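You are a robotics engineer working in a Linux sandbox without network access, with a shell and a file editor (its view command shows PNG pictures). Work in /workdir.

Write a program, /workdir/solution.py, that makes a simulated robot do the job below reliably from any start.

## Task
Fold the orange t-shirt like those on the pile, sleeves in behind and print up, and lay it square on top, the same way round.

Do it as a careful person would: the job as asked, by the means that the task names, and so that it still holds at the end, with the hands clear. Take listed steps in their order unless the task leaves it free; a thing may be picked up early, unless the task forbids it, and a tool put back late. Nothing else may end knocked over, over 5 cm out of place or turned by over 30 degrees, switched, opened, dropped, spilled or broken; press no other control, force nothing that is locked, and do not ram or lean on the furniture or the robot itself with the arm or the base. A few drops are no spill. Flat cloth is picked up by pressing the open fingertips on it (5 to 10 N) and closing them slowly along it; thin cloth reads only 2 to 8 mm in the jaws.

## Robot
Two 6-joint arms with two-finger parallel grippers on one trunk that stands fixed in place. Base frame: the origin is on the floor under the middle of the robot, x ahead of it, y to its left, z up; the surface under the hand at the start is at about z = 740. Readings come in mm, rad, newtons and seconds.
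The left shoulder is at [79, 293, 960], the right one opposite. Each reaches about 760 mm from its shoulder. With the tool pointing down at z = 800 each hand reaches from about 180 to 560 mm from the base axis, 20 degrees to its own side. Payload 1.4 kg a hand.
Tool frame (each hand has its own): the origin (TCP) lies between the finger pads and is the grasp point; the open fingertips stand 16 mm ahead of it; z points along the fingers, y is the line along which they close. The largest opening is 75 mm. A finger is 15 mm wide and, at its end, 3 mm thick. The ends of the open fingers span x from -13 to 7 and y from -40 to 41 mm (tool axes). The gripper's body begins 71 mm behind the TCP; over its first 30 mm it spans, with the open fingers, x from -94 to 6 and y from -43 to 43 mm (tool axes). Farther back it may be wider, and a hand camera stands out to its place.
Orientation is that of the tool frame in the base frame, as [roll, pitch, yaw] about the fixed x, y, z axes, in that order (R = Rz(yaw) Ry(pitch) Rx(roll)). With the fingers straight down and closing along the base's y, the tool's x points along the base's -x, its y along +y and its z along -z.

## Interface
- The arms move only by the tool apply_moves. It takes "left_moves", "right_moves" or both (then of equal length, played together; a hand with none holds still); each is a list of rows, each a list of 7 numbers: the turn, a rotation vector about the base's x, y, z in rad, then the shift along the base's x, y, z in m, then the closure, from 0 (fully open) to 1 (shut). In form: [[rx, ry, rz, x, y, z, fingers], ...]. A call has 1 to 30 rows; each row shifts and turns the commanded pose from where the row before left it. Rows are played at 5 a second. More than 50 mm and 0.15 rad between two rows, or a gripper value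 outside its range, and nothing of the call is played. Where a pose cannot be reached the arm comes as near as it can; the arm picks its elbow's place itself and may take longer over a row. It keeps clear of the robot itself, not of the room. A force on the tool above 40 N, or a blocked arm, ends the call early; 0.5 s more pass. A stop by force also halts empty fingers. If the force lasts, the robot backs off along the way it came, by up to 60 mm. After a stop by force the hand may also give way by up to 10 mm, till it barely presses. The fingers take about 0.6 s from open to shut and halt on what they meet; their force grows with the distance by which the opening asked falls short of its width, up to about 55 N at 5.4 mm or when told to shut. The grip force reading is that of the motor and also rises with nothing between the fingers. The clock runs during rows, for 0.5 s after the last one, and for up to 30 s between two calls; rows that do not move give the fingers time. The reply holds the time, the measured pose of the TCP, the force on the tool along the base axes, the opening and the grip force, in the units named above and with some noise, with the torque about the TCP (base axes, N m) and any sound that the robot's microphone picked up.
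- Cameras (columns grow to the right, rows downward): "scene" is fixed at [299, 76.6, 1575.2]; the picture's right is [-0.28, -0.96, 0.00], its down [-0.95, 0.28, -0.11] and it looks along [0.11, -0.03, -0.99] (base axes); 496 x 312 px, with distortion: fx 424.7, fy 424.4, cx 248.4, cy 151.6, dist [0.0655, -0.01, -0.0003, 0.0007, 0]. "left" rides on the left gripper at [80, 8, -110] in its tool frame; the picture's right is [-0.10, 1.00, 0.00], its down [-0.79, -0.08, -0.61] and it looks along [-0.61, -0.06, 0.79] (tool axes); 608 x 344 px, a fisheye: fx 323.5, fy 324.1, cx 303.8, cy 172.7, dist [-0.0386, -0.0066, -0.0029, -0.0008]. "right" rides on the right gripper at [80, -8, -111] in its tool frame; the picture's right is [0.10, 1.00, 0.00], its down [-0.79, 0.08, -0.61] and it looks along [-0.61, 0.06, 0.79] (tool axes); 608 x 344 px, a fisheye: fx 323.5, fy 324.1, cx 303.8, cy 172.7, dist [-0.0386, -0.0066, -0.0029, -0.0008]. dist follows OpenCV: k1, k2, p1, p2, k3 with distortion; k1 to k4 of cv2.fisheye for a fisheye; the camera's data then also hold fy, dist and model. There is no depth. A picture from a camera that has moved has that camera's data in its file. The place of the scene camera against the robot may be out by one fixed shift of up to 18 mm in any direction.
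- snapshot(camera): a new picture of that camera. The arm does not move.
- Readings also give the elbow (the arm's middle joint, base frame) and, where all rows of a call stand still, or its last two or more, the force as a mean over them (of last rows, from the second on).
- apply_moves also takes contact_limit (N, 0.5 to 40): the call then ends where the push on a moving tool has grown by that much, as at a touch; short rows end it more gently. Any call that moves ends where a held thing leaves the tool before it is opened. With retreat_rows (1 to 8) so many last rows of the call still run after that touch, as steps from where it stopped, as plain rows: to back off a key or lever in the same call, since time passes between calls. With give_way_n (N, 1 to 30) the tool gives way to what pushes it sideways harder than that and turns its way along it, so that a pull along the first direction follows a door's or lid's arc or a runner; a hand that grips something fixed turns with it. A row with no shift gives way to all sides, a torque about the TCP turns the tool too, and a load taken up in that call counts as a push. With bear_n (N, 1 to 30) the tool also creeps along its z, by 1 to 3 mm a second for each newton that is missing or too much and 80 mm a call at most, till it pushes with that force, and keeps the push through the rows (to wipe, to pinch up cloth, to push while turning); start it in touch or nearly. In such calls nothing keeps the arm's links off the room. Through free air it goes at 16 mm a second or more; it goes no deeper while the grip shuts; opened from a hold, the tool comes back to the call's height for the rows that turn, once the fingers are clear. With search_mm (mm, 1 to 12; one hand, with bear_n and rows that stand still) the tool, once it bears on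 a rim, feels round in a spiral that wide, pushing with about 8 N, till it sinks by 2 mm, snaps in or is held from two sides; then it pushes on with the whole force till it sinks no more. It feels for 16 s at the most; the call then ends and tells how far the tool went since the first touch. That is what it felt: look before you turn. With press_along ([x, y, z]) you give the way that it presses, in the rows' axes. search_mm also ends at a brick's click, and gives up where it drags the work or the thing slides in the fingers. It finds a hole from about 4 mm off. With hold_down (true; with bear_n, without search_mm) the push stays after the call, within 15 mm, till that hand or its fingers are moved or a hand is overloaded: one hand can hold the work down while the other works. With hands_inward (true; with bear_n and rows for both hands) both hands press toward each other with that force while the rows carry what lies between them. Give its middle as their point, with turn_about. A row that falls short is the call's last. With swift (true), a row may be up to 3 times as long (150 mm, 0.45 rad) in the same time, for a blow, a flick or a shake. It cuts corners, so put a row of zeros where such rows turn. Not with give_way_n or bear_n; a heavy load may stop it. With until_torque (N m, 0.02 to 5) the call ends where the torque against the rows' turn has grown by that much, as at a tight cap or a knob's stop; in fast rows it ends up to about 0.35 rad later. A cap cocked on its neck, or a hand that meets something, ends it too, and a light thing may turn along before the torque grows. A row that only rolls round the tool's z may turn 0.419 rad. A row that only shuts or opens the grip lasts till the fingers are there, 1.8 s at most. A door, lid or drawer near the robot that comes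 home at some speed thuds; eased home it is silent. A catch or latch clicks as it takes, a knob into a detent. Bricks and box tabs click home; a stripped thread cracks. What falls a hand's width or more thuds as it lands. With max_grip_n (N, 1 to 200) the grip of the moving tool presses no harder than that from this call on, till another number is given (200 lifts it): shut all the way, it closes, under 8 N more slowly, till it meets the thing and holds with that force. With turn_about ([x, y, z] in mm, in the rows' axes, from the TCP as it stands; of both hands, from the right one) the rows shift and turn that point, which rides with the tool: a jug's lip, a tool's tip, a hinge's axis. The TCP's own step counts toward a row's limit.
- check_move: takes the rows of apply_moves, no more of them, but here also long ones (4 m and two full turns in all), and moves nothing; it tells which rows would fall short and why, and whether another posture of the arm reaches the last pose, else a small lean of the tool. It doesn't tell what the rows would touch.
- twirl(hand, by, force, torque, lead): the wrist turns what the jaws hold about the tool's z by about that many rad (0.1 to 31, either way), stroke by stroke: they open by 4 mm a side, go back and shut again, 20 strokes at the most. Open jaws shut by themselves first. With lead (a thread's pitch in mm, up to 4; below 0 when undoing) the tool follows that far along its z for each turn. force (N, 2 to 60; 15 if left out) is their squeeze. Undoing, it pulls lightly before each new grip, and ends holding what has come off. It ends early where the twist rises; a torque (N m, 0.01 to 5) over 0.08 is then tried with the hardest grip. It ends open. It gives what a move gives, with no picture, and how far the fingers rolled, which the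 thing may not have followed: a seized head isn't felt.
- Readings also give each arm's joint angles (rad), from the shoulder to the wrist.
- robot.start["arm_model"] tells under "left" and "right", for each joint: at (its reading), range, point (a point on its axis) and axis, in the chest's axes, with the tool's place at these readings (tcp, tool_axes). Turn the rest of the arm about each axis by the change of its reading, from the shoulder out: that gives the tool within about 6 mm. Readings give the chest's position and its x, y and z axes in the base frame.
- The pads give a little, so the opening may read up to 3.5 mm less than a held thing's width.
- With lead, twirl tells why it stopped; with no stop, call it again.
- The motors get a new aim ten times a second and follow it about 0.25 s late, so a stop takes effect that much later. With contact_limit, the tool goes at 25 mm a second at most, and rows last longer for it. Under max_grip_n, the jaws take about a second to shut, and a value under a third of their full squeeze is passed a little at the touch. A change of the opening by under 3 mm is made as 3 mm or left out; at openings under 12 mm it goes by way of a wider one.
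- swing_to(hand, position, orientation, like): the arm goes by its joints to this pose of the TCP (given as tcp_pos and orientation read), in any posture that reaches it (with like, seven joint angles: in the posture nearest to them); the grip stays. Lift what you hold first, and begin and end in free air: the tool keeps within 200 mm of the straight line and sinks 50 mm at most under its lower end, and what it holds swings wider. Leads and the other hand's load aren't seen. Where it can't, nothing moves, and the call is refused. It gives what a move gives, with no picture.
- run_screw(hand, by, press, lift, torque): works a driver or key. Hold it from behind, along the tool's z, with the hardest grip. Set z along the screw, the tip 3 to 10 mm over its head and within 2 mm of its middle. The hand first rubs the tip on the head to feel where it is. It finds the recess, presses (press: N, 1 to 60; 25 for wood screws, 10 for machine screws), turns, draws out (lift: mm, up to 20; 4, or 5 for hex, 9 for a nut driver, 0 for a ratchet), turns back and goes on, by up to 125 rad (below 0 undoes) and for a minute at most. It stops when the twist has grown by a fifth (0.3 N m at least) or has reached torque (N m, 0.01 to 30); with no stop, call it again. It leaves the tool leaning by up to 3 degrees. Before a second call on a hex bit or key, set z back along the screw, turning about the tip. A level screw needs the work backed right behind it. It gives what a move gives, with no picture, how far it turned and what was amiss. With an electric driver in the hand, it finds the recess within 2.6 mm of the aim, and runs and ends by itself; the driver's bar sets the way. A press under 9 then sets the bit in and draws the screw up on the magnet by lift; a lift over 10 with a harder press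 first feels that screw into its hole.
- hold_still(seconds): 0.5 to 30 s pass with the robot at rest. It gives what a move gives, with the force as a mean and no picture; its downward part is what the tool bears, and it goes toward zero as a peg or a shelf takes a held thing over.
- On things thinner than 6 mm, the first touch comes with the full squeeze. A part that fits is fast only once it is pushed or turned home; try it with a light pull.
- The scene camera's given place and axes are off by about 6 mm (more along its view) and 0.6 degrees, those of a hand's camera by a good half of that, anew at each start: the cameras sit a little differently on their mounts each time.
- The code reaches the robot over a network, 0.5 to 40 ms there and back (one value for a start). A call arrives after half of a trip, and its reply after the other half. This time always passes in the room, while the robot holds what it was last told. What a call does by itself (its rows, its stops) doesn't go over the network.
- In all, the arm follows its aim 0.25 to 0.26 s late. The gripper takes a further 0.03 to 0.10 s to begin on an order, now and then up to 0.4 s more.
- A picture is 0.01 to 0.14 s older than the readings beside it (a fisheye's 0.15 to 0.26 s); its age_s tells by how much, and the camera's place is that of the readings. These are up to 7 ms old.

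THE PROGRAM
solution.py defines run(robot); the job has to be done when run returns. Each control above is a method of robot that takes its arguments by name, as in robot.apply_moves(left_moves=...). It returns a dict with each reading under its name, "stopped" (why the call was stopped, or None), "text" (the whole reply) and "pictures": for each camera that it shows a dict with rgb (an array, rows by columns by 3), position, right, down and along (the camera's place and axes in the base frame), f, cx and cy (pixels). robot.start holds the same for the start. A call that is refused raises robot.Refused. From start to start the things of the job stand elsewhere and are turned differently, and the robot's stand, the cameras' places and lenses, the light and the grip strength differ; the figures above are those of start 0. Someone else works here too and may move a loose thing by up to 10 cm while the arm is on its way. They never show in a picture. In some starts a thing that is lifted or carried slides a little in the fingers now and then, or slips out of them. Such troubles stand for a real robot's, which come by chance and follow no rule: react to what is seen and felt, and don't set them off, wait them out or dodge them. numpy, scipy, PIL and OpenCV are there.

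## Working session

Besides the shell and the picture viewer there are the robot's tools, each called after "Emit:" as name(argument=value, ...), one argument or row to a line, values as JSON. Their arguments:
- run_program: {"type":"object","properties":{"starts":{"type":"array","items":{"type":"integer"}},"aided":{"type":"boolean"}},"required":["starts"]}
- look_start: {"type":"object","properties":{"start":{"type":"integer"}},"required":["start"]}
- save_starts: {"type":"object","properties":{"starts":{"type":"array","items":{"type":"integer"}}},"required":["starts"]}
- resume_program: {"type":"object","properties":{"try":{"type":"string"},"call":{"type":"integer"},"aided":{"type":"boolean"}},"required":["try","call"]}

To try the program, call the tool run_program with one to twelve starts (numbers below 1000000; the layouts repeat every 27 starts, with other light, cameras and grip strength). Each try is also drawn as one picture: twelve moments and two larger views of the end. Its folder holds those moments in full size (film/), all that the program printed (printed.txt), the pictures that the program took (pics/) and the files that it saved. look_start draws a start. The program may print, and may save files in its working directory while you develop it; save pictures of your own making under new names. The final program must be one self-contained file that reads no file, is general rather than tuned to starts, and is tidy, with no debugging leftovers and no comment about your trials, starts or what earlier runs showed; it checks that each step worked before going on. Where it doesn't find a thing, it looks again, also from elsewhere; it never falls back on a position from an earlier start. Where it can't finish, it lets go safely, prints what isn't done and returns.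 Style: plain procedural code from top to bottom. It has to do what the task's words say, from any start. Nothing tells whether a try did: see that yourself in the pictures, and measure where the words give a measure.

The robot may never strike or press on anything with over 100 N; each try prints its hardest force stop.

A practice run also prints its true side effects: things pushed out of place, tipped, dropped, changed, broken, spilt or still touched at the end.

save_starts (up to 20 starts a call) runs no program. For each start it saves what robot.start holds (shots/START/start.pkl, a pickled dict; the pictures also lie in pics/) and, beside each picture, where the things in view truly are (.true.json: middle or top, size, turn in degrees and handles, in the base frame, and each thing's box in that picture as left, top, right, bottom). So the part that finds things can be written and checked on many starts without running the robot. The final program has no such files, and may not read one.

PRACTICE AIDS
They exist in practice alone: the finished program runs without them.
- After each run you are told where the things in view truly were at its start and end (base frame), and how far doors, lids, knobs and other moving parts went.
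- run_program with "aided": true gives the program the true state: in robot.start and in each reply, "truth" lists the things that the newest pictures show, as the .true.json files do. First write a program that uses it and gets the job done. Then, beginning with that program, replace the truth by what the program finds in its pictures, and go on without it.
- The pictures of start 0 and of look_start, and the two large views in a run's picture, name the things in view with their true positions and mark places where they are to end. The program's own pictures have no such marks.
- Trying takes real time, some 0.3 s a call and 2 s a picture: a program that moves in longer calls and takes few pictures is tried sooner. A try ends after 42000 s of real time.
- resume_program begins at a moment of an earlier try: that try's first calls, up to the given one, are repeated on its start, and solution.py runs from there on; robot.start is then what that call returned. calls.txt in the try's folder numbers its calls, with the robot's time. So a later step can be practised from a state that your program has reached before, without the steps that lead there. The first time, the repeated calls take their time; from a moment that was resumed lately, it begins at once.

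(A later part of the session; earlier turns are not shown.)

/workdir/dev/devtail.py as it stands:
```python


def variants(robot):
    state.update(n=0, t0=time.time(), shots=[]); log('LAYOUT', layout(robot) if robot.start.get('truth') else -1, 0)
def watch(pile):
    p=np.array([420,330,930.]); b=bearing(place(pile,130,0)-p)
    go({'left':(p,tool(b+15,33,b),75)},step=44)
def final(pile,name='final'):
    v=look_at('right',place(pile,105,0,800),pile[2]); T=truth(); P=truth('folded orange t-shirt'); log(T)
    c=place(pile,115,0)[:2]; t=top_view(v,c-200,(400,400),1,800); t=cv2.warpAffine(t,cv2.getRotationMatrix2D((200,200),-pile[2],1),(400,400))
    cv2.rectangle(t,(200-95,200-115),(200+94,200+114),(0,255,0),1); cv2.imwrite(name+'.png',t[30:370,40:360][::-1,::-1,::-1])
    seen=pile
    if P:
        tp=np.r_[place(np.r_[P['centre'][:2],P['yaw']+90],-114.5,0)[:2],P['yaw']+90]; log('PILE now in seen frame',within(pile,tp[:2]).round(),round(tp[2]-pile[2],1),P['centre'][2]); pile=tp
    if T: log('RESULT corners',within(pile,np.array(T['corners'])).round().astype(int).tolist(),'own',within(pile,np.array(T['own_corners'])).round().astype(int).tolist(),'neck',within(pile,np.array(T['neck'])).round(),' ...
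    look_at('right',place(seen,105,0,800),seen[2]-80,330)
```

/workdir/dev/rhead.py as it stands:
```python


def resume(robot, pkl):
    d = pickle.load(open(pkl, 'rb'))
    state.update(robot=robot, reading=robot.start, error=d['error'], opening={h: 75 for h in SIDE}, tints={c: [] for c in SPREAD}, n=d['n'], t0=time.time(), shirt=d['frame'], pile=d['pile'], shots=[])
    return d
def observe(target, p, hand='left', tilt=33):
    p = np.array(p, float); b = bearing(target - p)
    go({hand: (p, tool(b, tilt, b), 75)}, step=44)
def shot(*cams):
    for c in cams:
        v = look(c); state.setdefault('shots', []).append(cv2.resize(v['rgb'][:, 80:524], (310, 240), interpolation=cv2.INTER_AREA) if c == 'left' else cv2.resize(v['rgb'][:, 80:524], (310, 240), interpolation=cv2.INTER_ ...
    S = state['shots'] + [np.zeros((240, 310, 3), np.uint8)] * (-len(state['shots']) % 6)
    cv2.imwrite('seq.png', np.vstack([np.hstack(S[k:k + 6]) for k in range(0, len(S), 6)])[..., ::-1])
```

View /workdir/tmp/m.png

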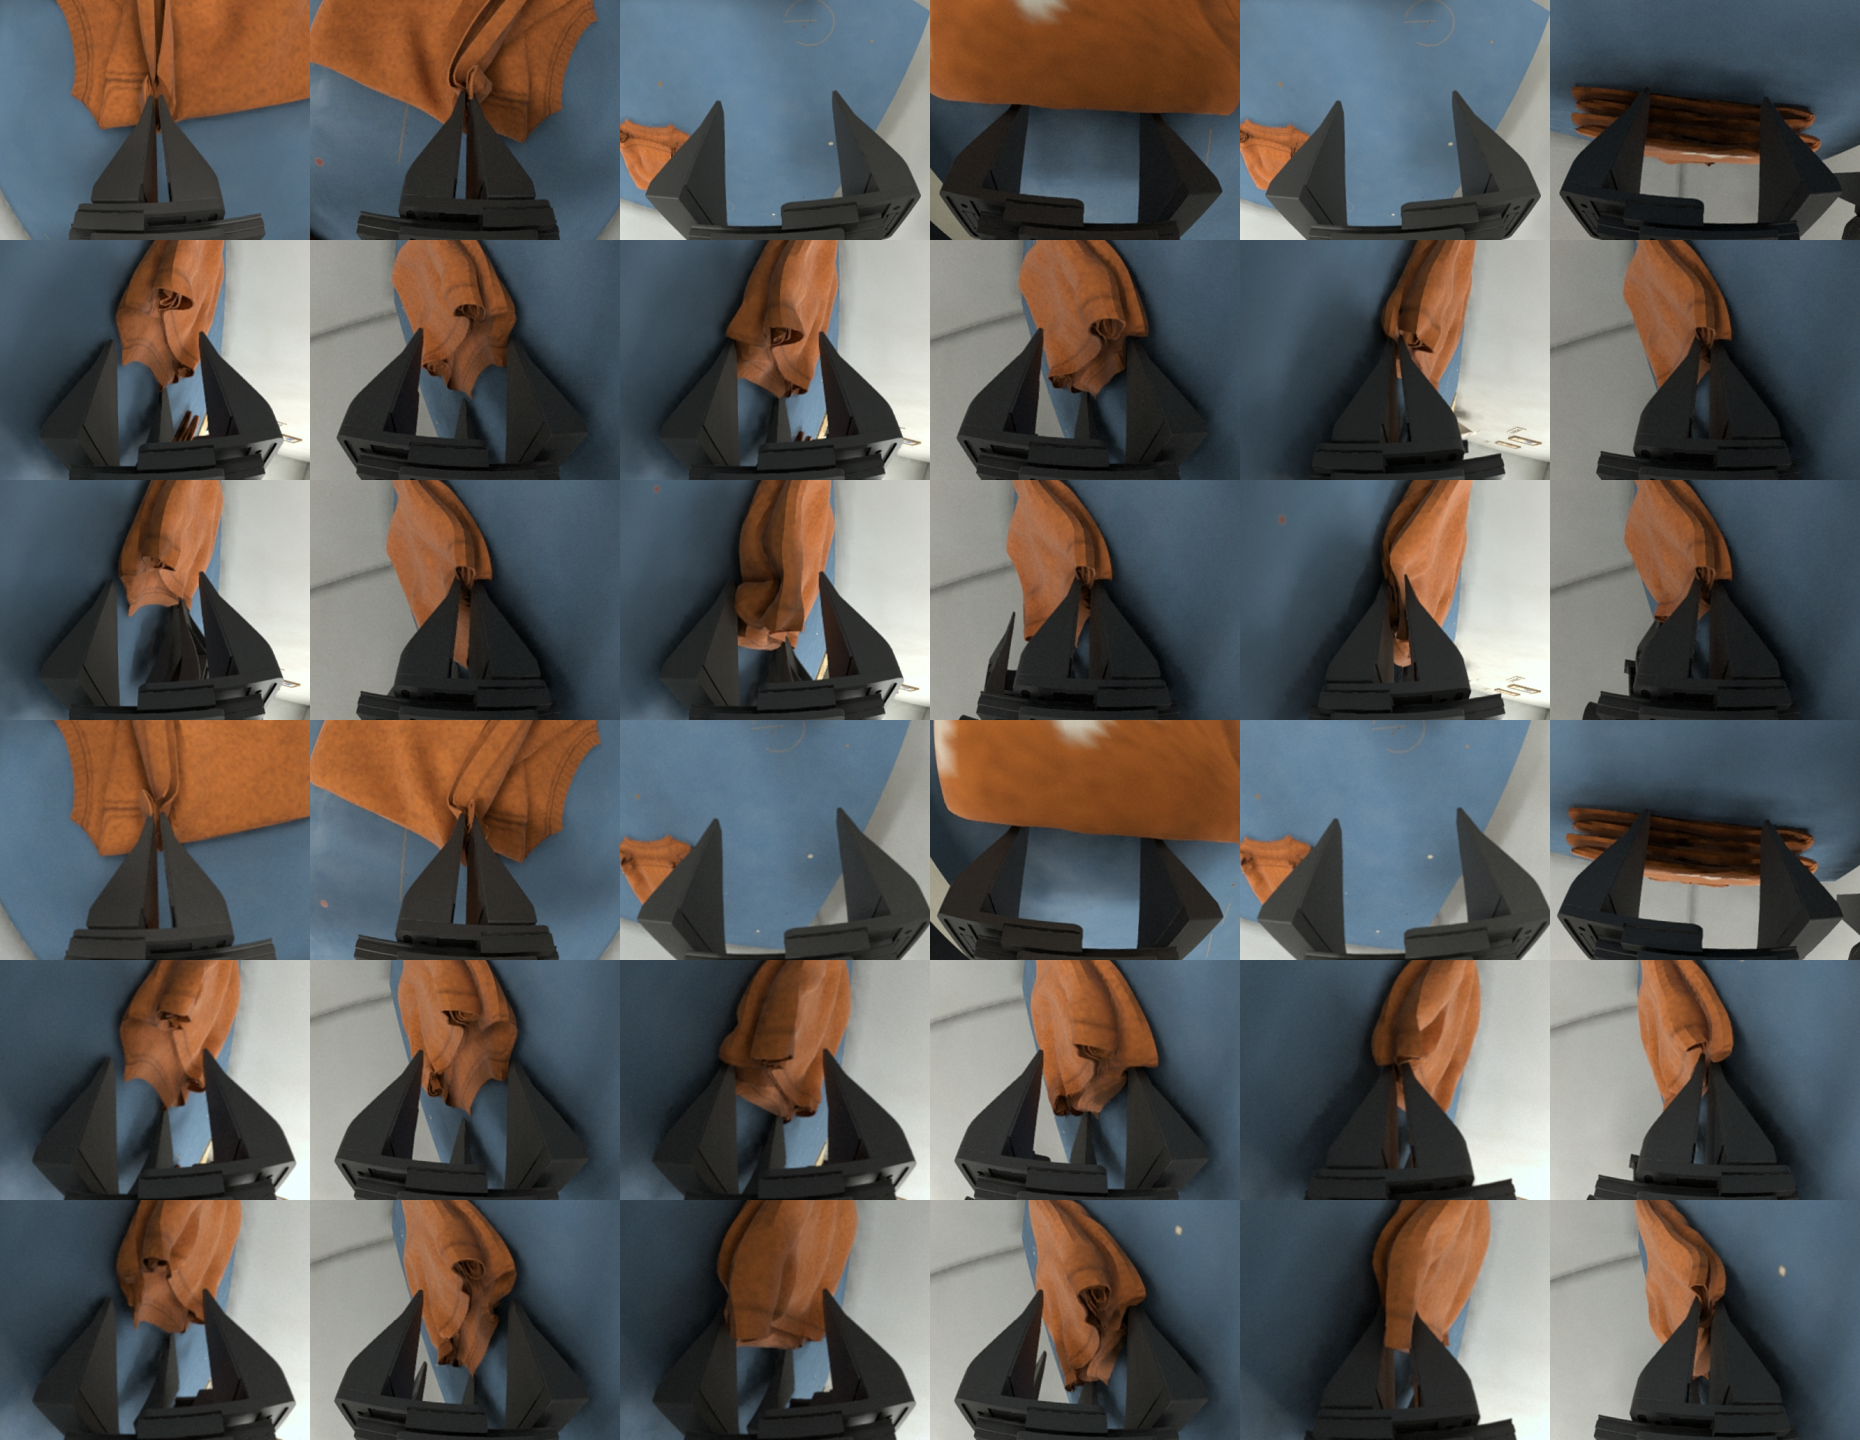

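```bash
cd /workdir/dev; wc -l core.py grasp.py main.py devtail.py rhead.py; cat mk.sh; cat core.py
```

```text
  492 core.py
  243 grasp.py
  371 main.py
   16 devtail.py
   14 rhead.py
 1136 total
cd /workdir/dev; cat devhead.py "$@" > ../solution.py; python3 -m py_compile ../solution.py
import cv2
import numpy as np
from scipy import ndimage
from scipy.interpolate import BPoly
from scipy.optimize import least_squares
from scipy.spatial.transform import Rotation

SIDE = {'left': 1, 'right': -1}
HAND = {1: 'left', -1: 'right'}
UP = np.array([0., 0., 1.])
TIP = np.array([-3., 0., 16.])      # middle of the fingertips in the tool frame
TABLE = 740.
PILE_TOP = TABLE + 42
LENGTH, WIDTH = 229., 189.          # of a folded shirt
FLOWER = 83.                        # from a folded shirt's fold edge to the middle of its flower
SIDE_FOLD = 99.                     # from the shirt's middle to the line about which a side is turned in
HEM_FOLD = 365.                     # how far along the shirt its hem is carried
CLASP_DEPTH = 63.                   # how far the fingers reach into the open end of the folded shirt
ALL_LAYERS = 5.3                    # the least that the jaws read with every layer of it between them
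TOLERANCE = 25.
TABLE_TINT = np.array([-.24, 0, .16])   # logarithm of the table's red, green and blue over its green

# Heights of the foot and of the top of the cloth's edge.
FLAT, STRIP, PACKET, PILE = TABLE + np.array([(3, 3), (5, 12), (7, 23), (8, 32)])

# Outlines of an open and of a folded shirt, as (along toward the collar, across from the middle).
HALF_SHIRT = np.array([(0, 167), (257, 167), (247, 205), (341, 257), (397, 167), (439, 72), (453, 55), (439, 22)], float)
HALF_FOLDED = np.array([(3, 45), (14, 82), (50, 88), (207, 91), (224, 48), (214, 14)], float)
SHIRT, FOLDED = (np.vstack([half * [1, -1], half[::-1]]) for half in (HALF_SHIRT, HALF_FOLDED))

# Expected size of the errors: camera shift and turn, then for an arm its six joint offsets and its shift.
SPREAD = {'scene': np.array([12, 12, 15, .6, .6, .6]),
          'left': np.array([2, 2, 2, .5, .4, .4, .6, .5, .8, 3, 2, 3, 20, 6, 6])}
SPREAD['right'] = SPREAD['left']

state = {}


class Trouble(Exception):
    """A step cannot be finished."""


# ---------------------------------------------------------------- geometry

def turn(axis, degrees):
    return cv2.Rodrigues(np.radians(degrees) * np.asarray(axis, float))[0]


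def heading(degrees):
    return np.array([np.cos(np.radians(degrees)), np.sin(np.radians(degrees)), 0.])


def bearing(vector):
    return np.degrees(np.arctan2(vector[1], vector[0]))


def lean(axes, tilt, toward):
    """Tilt a tool so that its fingers point toward the given bearing."""
    return turn(heading(toward - 90), tilt) @ axes


def tool(yaw=0., tilt=0., toward=0.):
    """Tool axes with the fingers down and the camera on the side opposite to yaw."""
    return lean(turn(UP, yaw) @ np.diag([-1., 1., -1.]), tilt, toward)


def place(frame, along, across, z=TABLE):
    """The point with these coordinates in a frame (x, y, yaw) on the table."""
    return np.array([frame[0], frame[1], z]) + along * heading(frame[2]) + across * heading(frame[2] + 90)


def within(frame, points):
    """The (along, across) coordinates of points in a frame."""
    return (np.asarray(points)[..., :2] - frame[:2]) @ turn(UP, frame[2])[:2, :2]


def box(length, width):
    return np.array([(0, -.5), (1, -.5), (1, .5), (0, .5)]) * [length, width]


def wrapped(degrees):
    return (degrees + 180) % 360 - 180


# ---------------------------------------------------------------- the arms

def arm_base(hand):
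    return np.array([60., 300. * SIDE[hand], 960.])


def joints(hand, tip, axes):
    """A point on each joint's axis, and the axes, for a tool pose as the motors read it."""
    wrist = tip - axes @ (TIP + [44, 0, 166.3])
    base = arm_base(hand)
    out = heading(bearing(wrist - base))
    across = np.cross(UP, out)
    link = axes[:, 2] - across * (axes[:, 2] @ across)
    link /= np.linalg.norm(link)
    shoulder, forearm_end = base + 20 * out, wrist - 74 * link
    span = np.linalg.norm(forearm_end - shoulder)
    line = (forearm_end - shoulder) / span
    part = (264 ** 2 - 252.2 ** 2 + span ** 2) / (2 * span)
    elbow = shoulder + part * line + np.sqrt(max(264 ** 2 - part ** 2, 0)) * np.cross(line, across)
    return (np.array([base, shoulder, elbow, forearm_end, wrist, wrist]),
            np.array([UP, across, across, across, np.cross(link, across), axes[:, 2]]))


def arm_error(posture, error):
    """The turn and shift that take what the motors read to where it truly is."""
    rotation, shift = np.eye(3), error[12:15]
    for point, axis, offset in zip(*posture, error[6:12]):
        step = turn(axis, offset)
        rotation, shift = rotation @ step, shift + rotation @ (point - step @ point)
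    return rotation, shift


def read_pose(hand):
    axes = Rotation.from_euler('xyz', state['reading'][hand + '_orientation']).as_matrix()
    return np.array(state['reading'][hand + '_tcp_pos']) + axes @ TIP, axes


def pose(hand):
    """Where the fingertips truly are."""
    tip, axes = read_pose(hand)
    rotation, shift = arm_error(joints(hand, tip, axes), state['error'][hand])
    return rotation @ tip + shift, rotation @ axes


def as_read(hand, tip, axes):
    """What the motors must read for the fingertips to be truly at this pose."""
    read = tip, axes
    for _ in range(2):
        rotation, shift = arm_error(joints(hand, *read), state['error'][hand])
        read = rotation.T @ (tip - shift), rotation.T @ axes
    return read


def in_reach(hand, tip, axes):
    points, directions = joints(hand, *as_read(hand, tip, axes))
    forearm, link = np.diff(points[2:5], axis=0)
    wrist_bend = np.degrees(np.arctan2(np.cross(link, forearm) @ directions[1], forearm @ link))
    return np.linalg.norm(points[3] - points[1]) < 494 and -98 < wrist_bend < 70


def wrist_roll(hand, tip, axes):
    return bearing(-joints(hand, *as_read(hand, tip, axes))[1][4] @ axes)


def within_roll(hand, tip, axes, limit=111):
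    """The tool's axes, rolled back as far as the range of the wrist's last joint demands."""
    for _ in range(3):
        roll = wrist_roll(hand, tip, axes)
        axes = axes @ turn(UP, roll - np.clip(roll, -limit, limit))
    return axes


def turn_between(hand, start, end):
    """The rotation vector from one pose to another, the way round that the wrist's last joint can follow."""
    spin = Rotation.from_matrix(end[1] @ start[1].T).as_rotvec()
    if abs(wrist_roll(hand, (start[0] + end[0]) / 2, cv2.Rodrigues(spin / 2)[0] @ start[1])) > 135:
        return spin * (1 - 2 * np.pi / np.linalg.norm(spin))
    return spin


def reaching(hand, tip, axes, toward=None):
    """The pose with the tool leaned just far enough to be in reach: first toward a bearing, then along the arm."""
    outward = bearing(tip - arm_base(hand))
    for tilt in range(80):
        first = 0 if toward is None else min(tilt, 32)
        leaned = within_roll(hand, tip, lean(lean(axes, first, toward or 0), tilt - first, outward))
        if in_reach(hand, tip, leaned):
            return tip, leaned
    return tip, lean(axes, 60, outward)


def free_yaw(hand, tip, yaw, limit=103):
    """The nearest yaw that the wrist's last joint allows at a place."""
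    arm = bearing(tip - arm_base(hand))
    return arm + np.clip(yaw - arm, -limit, limit)


def move(ways, step=40., rows=1, **options):
    """Take each hand through its list of (tip, axes, opening); None keeps a value."""
    at = {hand: (*pose(hand), state['opening'][hand]) for hand in ways}
    paths = {hand: [(*read_pose(hand), None)] for hand in ways}
    for goals in zip(*ways.values()):
        ends = {hand: tuple(old if new is None else new for old, new in zip(at[hand], goal))
                for hand, goal in zip(ways, goals)}
        turns = {hand: turn_between(hand, at[hand], ends[hand]) for hand in ways}
        count = int(np.ceil(max([rows] + [np.linalg.norm(ends[hand][0] - at[hand][0]) / step for hand in ways]
                                + [np.linalg.norm(t) / .125 for t in turns.values()])))
        for hand, (tip, axes, opening) in at.items():
            for k in np.arange(1, count + 1) / count:
                read = as_read(hand, tip + k * (ends[hand][0] - tip), cv2.Rodrigues(k * turns[hand])[0] @ axes)
                paths[hand].append((*read, opening + k * (ends[hand][2] - opening)))
        at = ends
    moves = {hand: [np.r_[Rotation.from_matrix(b[1] @ a[1].T).as_rotvec(),
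                          (b[0] - b[1] @ TIP - a[0] + a[1] @ TIP) / 1000, np.clip(1 - b[2] / 75, 0, 1)].tolist()
                    for a, b in zip(path, path[1:])] for hand, path in paths.items()}
    for first in range(0, max(map(len, moves.values())), 30):
        part = {hand: rows_of[first:first + 30] for hand, rows_of in moves.items()}
        state['reading'] = state['robot'].apply_moves(**{hand + '_moves': r for hand, r in part.items()}, **options)
        trace(at, part)  #DEV
        for hand, rows_of in part.items():
            state['opening'][hand] = 75 * (1 - rows_of[-1][6])
        if state['reading']['stopped'] and 'bear_n' not in options:
            raise Trouble(f"a move was stopped ({state['reading']['stopped']})")


def go(goals, **options):
    move({hand: [goal] for hand, goal in goals.items()}, **options)


def rest():
    state['reading'] = state['robot'].hold_still(seconds=.5)
    state['n'] += 1  #DEV


def park(hands=tuple(SIDE)):
    """Lift the hands and take them to their own sides, out of the scene camera's view."""
    ways = {}
    for hand in hands:
        tip, axes = pose(hand)
        above = np.array([max(tip[0], 280), tip[1], max(tip[2], 870)])
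        ways[hand] = [(*reaching(hand, above, axes), None),
                      (np.array([280., 440. * SIDE[hand], 930.]), tool(20 * SIDE[hand]), 75)]
    move(ways, step=44)


def let_go():
    """Open the fingers where they are and take the hands away."""
    for _ in range(3):
        try:
            go({hand: (None, None, max(state['opening'][hand], 30)) for hand in SIDE}, rows=3)
            return park()
        except Trouble as trouble:
            print('While letting go:', trouble)


# ---------------------------------------------------------------- seeing

def balanced(camera, rgb):
    """The picture without its camera's colour cast, judged by the table, which is the bluest thing in view."""
    pixels = cv2.blur(rgb, (5, 5))[::4, ::4].reshape(-1, 3) + 4.
    brightness = pixels.sum(1)
    tints = np.log(pixels / pixels[:, 1:2])[brightness >= min(150, np.median(brightness))]
    blueness = tints[:, 2] - tints[:, 0]
    state['tints'][camera].append(np.median(tints[blueness >= np.percentile(blueness, 85)], 0))
    return np.clip(rgb * np.exp(TABLE_TINT - np.median(state['tints'][camera], 0)), 0, 255).astype(np.uint8)


def colours(rgb):
    """The smoothed picture and its masks of orange cloth and of blue table."""
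    image = cv2.GaussianBlur(rgb.astype(np.float32), (0, 0), .7) + 4
    red, green, blue = image.transpose(2, 0, 1)
    return image, (red > 1.3 * green) & (red > 1.6 * blue) & (red > 45), (blue > 1.2 * red) & (blue > 30)


def cloth_edges(rgb):
    """Pixels where cloth meets table, to a fraction of a pixel, and the directions out of the cloth."""
    image, cloth, table = colours(rgb)
    cloth = cv2.morphologyEx(cloth.astype(np.uint8), cv2.MORPH_OPEN, np.ones((3, 3), np.uint8))
    contours = cv2.findContours(cloth, cv2.RETR_EXTERNAL, cv2.CHAIN_APPROX_NONE)[0]
    pixels = np.vstack([c[::3, 0] for c in contours if len(c) > 40] + [np.zeros((0, 2), int)])
    slope = np.gradient(cv2.GaussianBlur(cloth.astype(np.float32), (0, 0), 2))
    outward = -np.stack(slope[::-1], -1)[pixels[:, 1], pixels[:, 0]]
    outward /= np.linalg.norm(outward, axis=1, keepdims=True) + 1e-9
    steps = np.arange(-4, 9.1, .5)
    probes = (pixels[:, None] + steps[:, None] * outward[:, None]).transpose(2, 0, 1)[::-1]
    on_cloth, on_table, redness = (ndimage.map_coordinates(layer.astype(np.float32), probes, order=1)
                                   for layer in (cloth, table, image[..., 0] - image[..., 2]))
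    beside, past_shadow = on_table[:, 16:19].min(1) > .5, on_table[:, -3:].min(1) > .5
    clean = (on_cloth[:, :3].min(1) > .5) & (on_cloth[:, 16:19].max(1) < .5) & (beside | past_shadow)
    redness = redness[:, :19]
    inside, outside = redness[:, :3].mean(1, keepdims=True), redness[:, -3:].mean(1, keepdims=True)
    depth = np.clip((redness - outside) / np.maximum(inside - outside, 1), 0, 1).sum(1, keepdims=True)
    return (pixels + (steps[0] - .25 + depth / 2) * outward)[clean], outward[clean]


def rays(picture, pixels):
    """The directions of pixels in the camera's own axes."""
    if not len(pixels):
        return np.zeros((0, 3))
    matrix = np.array([[picture['f'], 0, picture['cx']], [0, picture['fy'], picture['cy']], [0, 0, 1.]])
    undistort = cv2.fisheye.undistortPoints if picture['model'] == 'fisheye' else cv2.undistortPoints
    flat = undistort(np.asarray(pixels, float).reshape(-1, 1, 2), matrix, np.array(picture['dist'], float))
    return np.c_[flat[:, 0], np.ones(len(flat))]


def look(camera):
    """Take a picture and note its cloth edges and the arm's posture."""
    reply = state['robot'].snapshot(camera=camera)
    state['n'] += 1; state['truth'] = reply.get('truth')  #DEV
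    view = dict(reply['pictures'][camera], camera=camera)
    view['rgb'] = balanced(camera, view['rgb'])
    view['axes'] = np.array([view['right'], view['down'], view['along']]).T
    pixels, outward = cloth_edges(view['rgb'])
    view['edge'], view['next'] = rays(view, pixels), rays(view, pixels + outward[:, ::-1] * [-1, 1])
    if camera in SIDE:
        view['posture'] = joints(camera, *read_pose(camera))
    return view


def camera_pose(view, errors=None):
    error = (errors or state['error'])[view['camera']]
    position, axes = view['position'] + view['axes'] @ error[:3], view['axes'] @ turn(error[3:6], 1)
    if view['camera'] in SIDE:
        rotation, shift = arm_error(view['posture'], error)
        position, axes = rotation @ position + shift, rotation @ axes
    return position, axes


def on_level(camera, directions, z):
    """Where a camera's rays meet the level plane at height z."""
    position, axes = camera
    directions = directions @ axes.T
    return position[:2] + directions[:, :2] * (z - position[2]) / np.minimum(directions[:, 2:], -.05)


def edge_heights(view, levels):
    """The height of each edge point: an edge that faces the camera shows its foot, any other its top."""
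    camera = camera_pose(view)
    points, beside = (on_level(camera, view[name], levels[0]) for name in ('edge', 'next'))
    tangent, sight = beside - points, points - camera[0][:2]
    return np.where(tangent[:, :1] * sight[:, 1:] > tangent[:, 1:] * sight[:, :1], levels[1], levels[0])


def edge_points(view, frame, levels):
    """A view's cloth edges and their outward normals in a frame, and how far each point can be trusted."""
    camera, z = camera_pose(view), edge_heights(view, levels)
    points, beside = (within(frame, on_level(camera, view[name], z)) for name in ('edge', 'next'))
    normals = (beside - points)[:, ::-1] * [-1, 1] / (np.linalg.norm(beside - points, axis=1, keepdims=True) + 1e-9)
    distance = np.hypot(np.linalg.norm(points - within(frame, camera[0]), axis=1), camera[0][2] - z[:, 0])
    trust = np.full(len(points), .7) if view['camera'] == 'scene' else (distance < 520) * 250 / np.maximum(distance, 200)
    return points, normals, trust


def seen_edges(views, frame, levels):
    """The trusted edge points of several views in a frame, and their normals."""
    points, normals, trust = map(np.concatenate, zip(*(edge_points(view, frame, levels) for view in views)))
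    return points[trust > 0], normals[trust > 0]


def edge_offset(views, point, outward, levels, window=30, gate=35):
    """How far beyond a point, along the bearing outward, the cloth's edge is seen; None where there is none."""
    points, normals = seen_edges(views, np.r_[point[:2], outward], levels)
    near = (abs(points[:, 0]) < 35) & (abs(points[:, 1]) < window) & (normals[:, 0] > .75)
    if near.sum() < 4:
        return None
    points, normals = points[near], normals[near]
    offset = np.median(points[:, 0] + points[:, 1] * np.median(normals[:, 1] / normals[:, 0]))
    return offset if abs(offset) < gate else None


def top_view(view, corner, shape, cell, z):
    """The picture redrawn as seen from straight above: rows along x, columns along y, black where unseen."""
    position, axes = camera_pose(view)
    grid = np.stack([*(np.indices(shape) * cell + np.reshape(corner, (2, 1, 1))), np.full(shape, z)], -1)
    local = ((grid - position) @ axes).reshape(-1, 1, 3)
    ahead = local[..., 2] > .45 * np.linalg.norm(local, axis=2)
    matrix = np.array([[view['f'], 0, view['cx']], [0, view['fy'], view['cy']], [0, 0, 1.]])
    project = cv2.fisheye.projectPoints if view['model'] == 'fisheye' else cv2.projectPoints
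    pixels = project(local, np.zeros(3), np.zeros(3), matrix, np.array(view['dist'], float))[0]
    pixels = np.where(ahead[..., None], pixels, -9).reshape(*shape, 2).astype(np.float32)
    return cv2.remap(view['rgb'], pixels, None, cv2.INTER_LINEAR)


def match_outline(views, outline, guess, levels, reach=140, spin=40):
    """The frame near a guess in which an outline covers most cloth and least table."""
    middle, cell = (outline.min(0) + outline.max(0)) / 2, 5.
    radius = int(np.linalg.norm(outline - middle, axis=1).max() / cell) + 7
    size = radius + int(reach / cell)
    corner = place(guess, *middle)[:2] - size * cell
    votes = np.zeros((2 * size + 1,) * 2, np.float32)
    for view in views:
        _, cloth, table = colours(top_view(view, corner, votes.shape, cell, np.mean(levels)))
        votes += cloth.astype(np.float32) - table
    best_score, best = 0, None
    for yaw in guess[2] + np.arange(-spin, spin + 1, 4):
        polygon = np.round((outline - middle) @ turn(UP, -yaw)[:2, :2] / cell + radius).astype(np.int32)
        mask = cv2.fillPoly(np.zeros((2 * radius + 1,) * 2, np.uint8), [polygon[:, ::-1]], 1)
        rim = cv2.dilate(mask, np.ones((11, 11), np.uint8)) - mask
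        scores = cv2.matchTemplate(np.sign(votes), mask.astype(np.float32) - rim, cv2.TM_CCORR)
        _, score, _, (column, row) = cv2.minMaxLoc(scores)
        if score > max(best_score, .3 * mask.sum()):
            best_score, best = score, np.r_[corner + (np.array([row, column]) + radius) * cell, yaw]
    if best is None:
        raise Trouble('the shirt was not found')
    return np.r_[place(best, *-middle)[:2], best[2]]


def nearest_sides(points, normals, outline):
    """For each edge point the nearest side of an outline that faces its way: distance, a point on it, its normal."""
    sides = np.roll(outline, -1, 0) - outline
    facing = np.c_[sides[:, 1], -sides[:, 0]] / np.linalg.norm(sides, axis=1, keepdims=True)
    offsets = points[:, None] - outline
    share = np.clip((offsets * sides).sum(2) / (sides * sides).sum(1), 0, 1)
    gaps = np.linalg.norm(offsets - share[..., None] * sides, axis=2) + 1000 * (normals @ facing.T < .8)
    nearest = gaps.argmin(1)
    return gaps.min(1), outline[nearest], facing[nearest]


def fit_outline(views, outline, frame, levels, calibrate=(), gates=(25, 12, 8)):
    """Refine an outline's frame, and the errors of the named cameras, on the edges seen.

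    Also gives the share of the edge points near the outline that lie on it."""
    cuts = np.cumsum([3] + [len(SPREAD[name]) for name in calibrate])
    for gate in np.repeat(gates, 2):
        pairs, all_gaps = [], []
        for view in views:
            points, normals, trust = edge_points(view, frame, levels)
            gaps, anchors, facing = nearest_sides(points, normals, outline)
            weight = trust * (gaps < gate) / np.hypot(1, 4 * gaps / gate)
            pairs.append((view, edge_heights(view, levels), anchors, facing, weight))
            all_gaps.append(gaps[trust > 0])

        def misfit(x):
            errors = dict(state['error'], **dict(zip(calibrate, np.split(x, cuts)[1:])))
            terms = [5 * errors[name] / SPREAD[name] for name in calibrate] + [.02 * (x[:3] - frame)]
            for view, z, anchors, facing, weight in pairs:
                points = within(x[:3], on_level(camera_pose(view, errors), view['edge'], z))
                terms.append(weight * ((points - anchors) * facing).sum(1))
            return np.concatenate(terms)

        x = least_squares(misfit, np.concatenate([frame] + [state['error'][name] for name in calibrate]), max_nfev=4).x
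        frame = x[:3]
        state['error'].update(zip(calibrate, np.split(x, cuts)[1:]))
    gaps = np.concatenate(all_gaps)
    return frame, (gaps < 6).sum() / max((gaps < 40).sum(), 40)


def measure(views, frame, length, width, levels):
    """The frame, length and width of the folded cloth, from a rough guess of them."""
    for gates in ((50, 35), (25,)):
        frame = fit_outline(views, box(length, width), frame, levels, gates=gates)[0]
        middles = (length, 0), (length / 2, width / 2), (0, 0), (length / 2, -width / 2)
        far, left, near, right = (edge_offset(views, place(frame, *middle), frame[2] + 90 * k, levels, 70) or 0
                                  for k, middle in enumerate(middles))
        frame = np.r_[place(frame, -near, (left - right) / 2)[:2], frame[2]]
        length, width = length + far + near, width + left + right
    log('MEASURE', frame, round(length), round(width))  #DEV
    return frame, length, width


def find_print(view, near, reach=150, yaw=None):
    """The frame of the folded shirt that lies print up near a point, or None. Its lettering tells an unknown yaw."""
    corner, cell = near[:2] - 400, 2.5
    image, cloth, table = colours(top_view(view, corner, (320, 320), cell, near[2]))
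    if not cloth.any():
        return None
    light = ~cloth & ~table & (image[..., 1] > 1.25 * np.median(image[cloth][:, 1]))
    holes, count = ndimage.label(ndimage.binary_fill_holes(cloth) & ~cloth)
    flowers = [corner + cell * np.argwhere(holes == k).mean(0) for k in range(1, count + 1)
               if 2500 < light[holes == k].sum() * cell ** 2 < 9000]
    distances = [np.linalg.norm(flower - near[:2]) for flower in flowers]
    if min(distances, default=np.inf) > reach:
        return None
    flower = flowers[np.argmin(distances)]
    if yaw is None:
        letters = corner + cell * np.argwhere(light & ndimage.binary_dilation(cloth, iterations=3)) - flower
        letters = letters[abs(np.linalg.norm(letters, axis=1) - 82) < 24]
        yaw = bearing(-letters.mean(0)) if len(letters) > 30 else 0.
    return np.r_[flower - FLOWER * heading(yaw)[:2], yaw]


def look_at(hand, target, yaw, distance=400.):
    """Look down at a point with a hand's camera, from as near the given yaw as the arm allows."""
    toward = bearing(target - arm_base(hand))
    for swerve, tilt in ((swerve, tilt) for swerve in range(0, 130, 12) for tilt in range(0, 55, 3)):
        axes = lean(tool(free_yaw(hand, target, yaw + SIDE[hand] * swerve)), tilt, toward)
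        tip = target + axes @ (np.array([-83, 0, 126.]) - distance * np.array([-.51, 0, .86]))
        if in_reach(hand, tip, axes) and tip[0] > 240:
            break
    go({hand: (tip, axes, 75)}, step=44)
    rest()
    return look(hand)


def look_over(frame, along):
    """Views of a place on the shirt, by the nearer hand's camera and, with the hand away, by the scene camera."""
    target = place(frame, along, 0)
    hand = 'left' if target[1] > -40 else 'right'
    view = look_at(hand, target, frame[2] - 90 * SIDE[hand])
    park([hand])
    return [view, look('scene')]


def check_unmoved(before):
    """Make sure that the cloth lies where an earlier picture of the scene camera shows it."""
    (_, cloth, table), (_, cloth_now, table_now) = colours(before['rgb']), colours(look('scene')['rgb'])
    if min(ndimage.binary_erosion(change).sum() for change in (cloth & table_now, table & cloth_now)) > 40:
        raise Trouble('the cloth has been moved')
```

```bash
cd /workdir/dev; cat grasp.py
```

```text
# ---------------------------------------------------------------- handling cloth

def pressing(force):
    return dict(bear_n=force, press_along=[0, 0, -1])


def touch_down(hands, force):
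    """Lower the fingertips till they bear on what lies under them."""
    for _ in range(3):
        heights = {hand: pose(hand)[0][2] for hand in hands}
        go(dict.fromkeys(hands, (None, None, None)), rows=5, **pressing(force))
        if all(heights[hand] - pose(hand)[0][2] < 3 for hand in hands):
            return


def holds(hand):
    return state['opening'][hand] < 1 and state['reading'][hand + '_opening'] > .8


def sighted(hand, point, edges, levels):
    """A point moved onto the cloth's edges, given by their outward bearings, as the hand's camera now sees them."""
    view = look(hand)
    for gate in 35, 15:
        for edge in edges:
            log('   offset', hand, edge_offset([view], point, edge, levels, gate=gate))  #DEV
            point = point + heading(edge) * (edge_offset([view], point, edge, levels, gate=gate) or 0)
    return point


def scoop(grasps, levels, inset, scene, opening=45.):
    """Take cloth by an edge or a corner, given as hand: (point, the edges' outward bearings, tool axes).

    The inner finger pins the cloth while the outer one slides in from the bare table and stands the edge up.
    Gives the points on the edge as they were last seen, and where the fingertips closed."""
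    points = {hand: point for hand, (point, _, _) in grasps.items()}
    hands, outward, tools = list(grasps), {}, {}
    for hand, (point, edges, axes) in grasps.items():
        outward[hand] = heading(bearing(axes[:, 1])) * np.sign(axes[:, 1] @ heading(np.mean(edges)))
        along_edge = np.cross(UP, outward[hand])
        along_edge *= np.sign(along_edge @ (point - arm_base(hand)))
        for tip in (point - outward[hand] * inset, point + outward[hand] * (opening / 2 - inset) + UP * 20):
            axes = reaching(hand, tip, axes, bearing(along_edge))[1]
        tools[hand] = axes

    def above(height):
        return {hand: (points[hand] + outward[hand] * (opening / 2 - inset) + UP * height, tools[hand], opening)
                for hand in hands}

    thickness = (levels[1] - levels[0]) / 2
    go({hand: (*reaching(hand, tip, axes), opening) for hand, (tip, axes, _) in above(85 + thickness).items()}, step=44)
    for repeat in range(3):
        go(above(50 + thickness))
        go(above(34 + thickness))
        if not repeat:
            check_unmoved(scene)
        points.update({hand: sighted(hand, points[hand], grasps[hand][1], levels) for hand in hands})
        go(above(12))
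        touch_down(hands, 6)
        go({hand: (pose(hand)[0] - outward[hand] * (opening / 2 - 1), None, 0) for hand in hands}, rows=5, **pressing(6))
        for hand in hands: log('   held', hand, round((points[hand] - pose(hand)[0]) @ outward[hand]), state['reading'][hand + '_opening'])  #DEV
        hands = [hand for hand in hands if not holds(hand)]
        if not hands:
            tips = {hand: pose(hand)[0] for hand in grasps}
            go({hand: (tip + UP * 26, None, 0) for hand, tip in tips.items()})
            return points, tips
        go({hand: (pose(hand)[0] + UP * 40, None, 20) for hand in hands})
        inset += 4
    raise Trouble('the cloth could not be picked up')


def creep(goals):
    """Push fingertips along the table to their goals, in steps too short for friction to jam them."""
    starts, ordered = {hand: pose(hand)[0] for hand in goals}, dict.fromkeys(goals, 0)
    for _ in range(14):
        steps = {}
        for hand, goal in goals.items():
            tip, forward = pose(hand)[0], heading(bearing(goal - starts[hand]))
            gone, ahead = (tip - starts[hand]) @ forward, (goal - tip) * [1, 1, 0]
            lag = 0 if state['reading']['stopped'] else ordered[hand] - gone
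            if lag > 11 or ahead @ forward > 5:
                step = (4 - lag) * forward if lag > 11 else ahead * min(1, min(14, 21 - lag) / np.linalg.norm(ahead))
                ordered[hand] = gone + lag + step @ forward
                steps[hand] = tip + step, None, None
            log('   creep', hand, round(gone), round(lag), state['reading'][hand + '_ft_force'])  #DEV
        if not steps:
            return
        go(steps, step=5, rows=3, **pressing(2))


def lying(hand, corner, away):
    """Tool axes, one finger under the other, that point low into the packet at a corner and reach all the way in.

    They are toed in and canted, so that the two grippers' bodies keep clear of each other."""
    toward, tips = away - 18 * SIDE[hand], [corner + 15 * UP + depth * heading(away) for depth in (0, CLASP_DEPTH)]
    inward = toward - 90 * SIDE[hand]
    options = [within_roll(hand, tips[0], lean(tool(inward, 15, inward), tilt, toward)) for tilt in (62, 60, 58, 56, 64, 66)]
    return next((axes for axes in options if all(in_reach(hand, tip, axes) for tip in tips)), options[0])


def clasp(grasps, away, scene, opening=57.):
    """Take all layers of the packet at both near corners, given as hand: (corner, its edges' bearings, tool axes).

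    The tools lie low, and their lower fingers slide in along the table like spatulas, the last part while they shut.
    Gives the corners as they were last seen, and where the fingertips closed."""
    corners = {hand: corner for hand, (corner, _, _) in grasps.items()}
    lower = {hand: -opening / 2 * axes[:, 1] * np.sign(axes[2, 1]) for hand, (_, _, axes) in grasps.items()}
    hands, last_part = list(grasps), 26

    def lower_finger_at(hand, depth, inset, height):
        return corners[hand] + depth * heading(away) - inset * heading(grasps[hand][1][1]) + UP * height - lower[hand]

    def above(height):
        return {hand: (lower_finger_at(hand, -18, 22, height), grasps[hand][2], opening) for hand in hands}

    for repeat, depth in enumerate(CLASP_DEPTH + np.array([0, 11, 11])):
        if repeat:      # a layer was missed: draw the fingers right out before opening them wide
            go({hand: (None, None, 14) for hand in hands}, rows=2)
            go({hand: (lower_finger_at(hand, -18, 27, 14) + .7 * lower[hand], None, 14) for hand in hands}, step=12)
        else:
            go(above(100), step=44)
        for height in 64, 48:
            go(above(height), step=44)
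        if not repeat:
            check_unmoved(scene)
        corners.update({hand: sighted(hand, corners[hand], grasps[hand][1], PACKET) for hand in hands})
        go(above(16), step=12)
        touch_down(hands, 4)
        shot(*SIDE)  #DEV
        creep({hand: lower_finger_at(hand, depth - last_part, 27, 0) for hand in hands})
        shot(*SIDE)  #DEV
        go({hand: (pose(hand)[0] + lower[hand] * [1, 1, .62] + last_part * heading(away), None, 0) for hand in hands},
           rows=7, **pressing(2))
        if any(state['reading'][hand + '_opening'] > 14 for hand in hands):
            go({hand: (None, None, 0) for hand in hands}, rows=4)
        shot(*SIDE)  #DEV
        for hand in SIDE: log('   held', hand, within(np.r_[corners[hand][:2], away], pose(hand)[0]).round(), state['reading'][hand + '_opening'])  #DEV
        hands = [hand for hand in hands if state['reading'][hand + '_opening'] < ALL_LAYERS]
        if not hands:
            break
    if not all(map(holds, SIDE)):
        raise Trouble('the cloth could not be picked up')
    return corners, {hand: pose(hand)[0] for hand in SIDE}


def arc(start, end, top, count=12):
    """Points from start to end that climb to the height top and come down gently, so that cloth lies out flat."""
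    shares = np.linspace(0, 1, count + 1)[1:]
    span = np.linalg.norm((end - start)[:2])
    points = start + shares[:, None] * (end - start)
    points[:, 2] = np.minimum(top, np.minimum(start[2] + span * shares, end[2] + .6 * span * (1 - shares)))
    return points


def carry(ways, toward=None, opening=0, rows=1):
    """Take each hand through its list of (tip, axes), leaned as its reach demands; shut fingers must keep their hold."""
    move({hand: [(*reaching(hand, tip, axes, toward), opening) for tip, axes in way] for hand, way in ways.items()},
         step=44, rows=rows)
    if not opening and not all(map(holds, ways)):
        raise Trouble('the cloth slipped out of the fingers')


def lay_down(ways, onward, sweep, toward=None):
    """Carry cloth to the end of its way and open the fingers as they slide on, which strokes the held edge flat."""
    for part in (slice(-2), slice(-2, None)):
        carry({hand: way[part] for hand, way in ways.items()}, toward)
    if len(ways) > 1: shot(*ways); log(truth()); log('TOP',truth('folded orange t-shirt'))  #DEV
    for steps in ([14 * onward, sweep * onward], [(sweep - 5) * onward + 75 * UP]):
        carry({hand: [(way[-1][0] + step, way[-1][1]) for step in steps] for hand, way in ways.items()}, toward, 28, 2)


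def put_back(starts, onward):
    """After a slip, lay what the hands still hold back to where they took it, given as hand: (tip, axes)."""
    ways = {hand: [(point, axes) for point in arc(pose(hand)[0], tip, tip[2] + 90)]
            for hand, (tip, axes) in starts.items() if holds(hand)}
    if ways:
        lay_down(ways, onward, 20)


def slide(hand, start, end, spin):
    """Press the open fingertips on something flat at one point and slide it to another, turning it on the way."""
    first, last = (point - arm_base(hand) for point in (start, end))
    farther = np.linalg.norm(last) - np.linalg.norm(first)
    roll = (bearing(last) - bearing(first) - spin) * np.clip(.5 + farther / 200, .1, .9)    # least where the arm is long
    yaw = bearing(first) + np.clip(roll, -103, 103)

    def bearing_down(point, share):
        facing = yaw + share * spin
        return reaching(hand, point, tool(facing), facing if heading(facing) @ (point - arm_base(hand)) > 0 else None)

    for height in 70, 6:
        go({hand: (*bearing_down(start + UP * height, 0), 75)}, step=44)
    go({hand: (None, None, None)}, rows=6, **pressing(4))
    shift, lag = (end - start) * [1, 1, 0], np.zeros(3)
    start = pose(hand)[0]
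    for shares in np.array_split(np.linspace(0, 1, 10)[1:], [4, 8]):
        level = start * [1, 1, 0] + UP * pose(hand)[0][2]
        way = [(*bearing_down(level + share * shift, share), None) for share in shares]
        move({hand: way}, step=15, **pressing(4))
        lag += (way[-1][0] - pose(hand)[0]) * [1, 1, 0]
    go({hand: (pose(hand)[0] - lag + UP * 12, None, None)}, rows=2)
    tip, axes = pose(hand)
    move({hand: [(*reaching(hand, tip + UP * 50, axes), None),
                 (*reaching(hand, tip + UP * 110 - 50 * heading(bearing(last)), axes), None)]})


def shove(hand, frames, side):
    """Push the pile by one of its sides through a list of frames, with both open fingertips low on its bottom shirt.

    Goes as far as the wrist can follow, and gives the frame reached."""
    travel = np.linalg.norm(np.diff(frames[:, :2], axis=0), axis=1).sum()
    bend = np.radians(frames[-1, 2] - frames[0, 2]) / max(travel, 150)
    along = LENGTH / 2 - 5 - side * np.clip(9000 * bend, -25, 25)
    ways = []
    for face, tilt in (180, 6), (0, 40):
        way = []
        for frame in frames:
            toward = frame[2] - 90 * side
            tip, axes = place(frame, along, side * (WIDTH / 2 + 7), TABLE + 10), tool(toward + face, tilt, toward)
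            if not np.allclose(within_roll(hand, tip, axes), axes):
                break
            way.append(reaching(hand, tip, axes))
        ways.append(way)
    way = max(ways, key=len)
    if len(way) < 2:
        raise Trouble('the side of the pile is out of reach')
    first, last = (side * heading(frame[2] + 90) for frame in (frames[0], frames[len(way) - 1]))
    for height in 120, 30, 5:
        go({hand: (*reaching(hand, way[0][0] + 32 * first + UP * height, way[0][1]), 75)}, step=44)
    touch_down([hand], 3)
    goal = level = pose(hand)[0][2] + 5
    for part in [[0], *np.array_split(np.arange(1, len(way)), 1 + len(way) // 4), [-1]]:
        move({hand: [(np.r_[way[k][0][:2], level], way[k][1], 75) for k in part]}, step=15)
        tip = pose(hand)[0]
        if (tip - way[part[-1]][0]) @ first > 12:       # held back by the table: go higher
            level = goal = max(goal, tip[2] + 5)
        else:                                           # rise by half only, lest the fingers ride up the pile
            level = min(goal, (goal + tip[2]) / 2)
    shot('left', hand)  #DEV
    for height in 6, 120:
        go({hand: (*reaching(hand, way[-1][0] + 28 * last + UP * height, way[-1][1]), 75)})
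    return frames[len(way) - 1]
```

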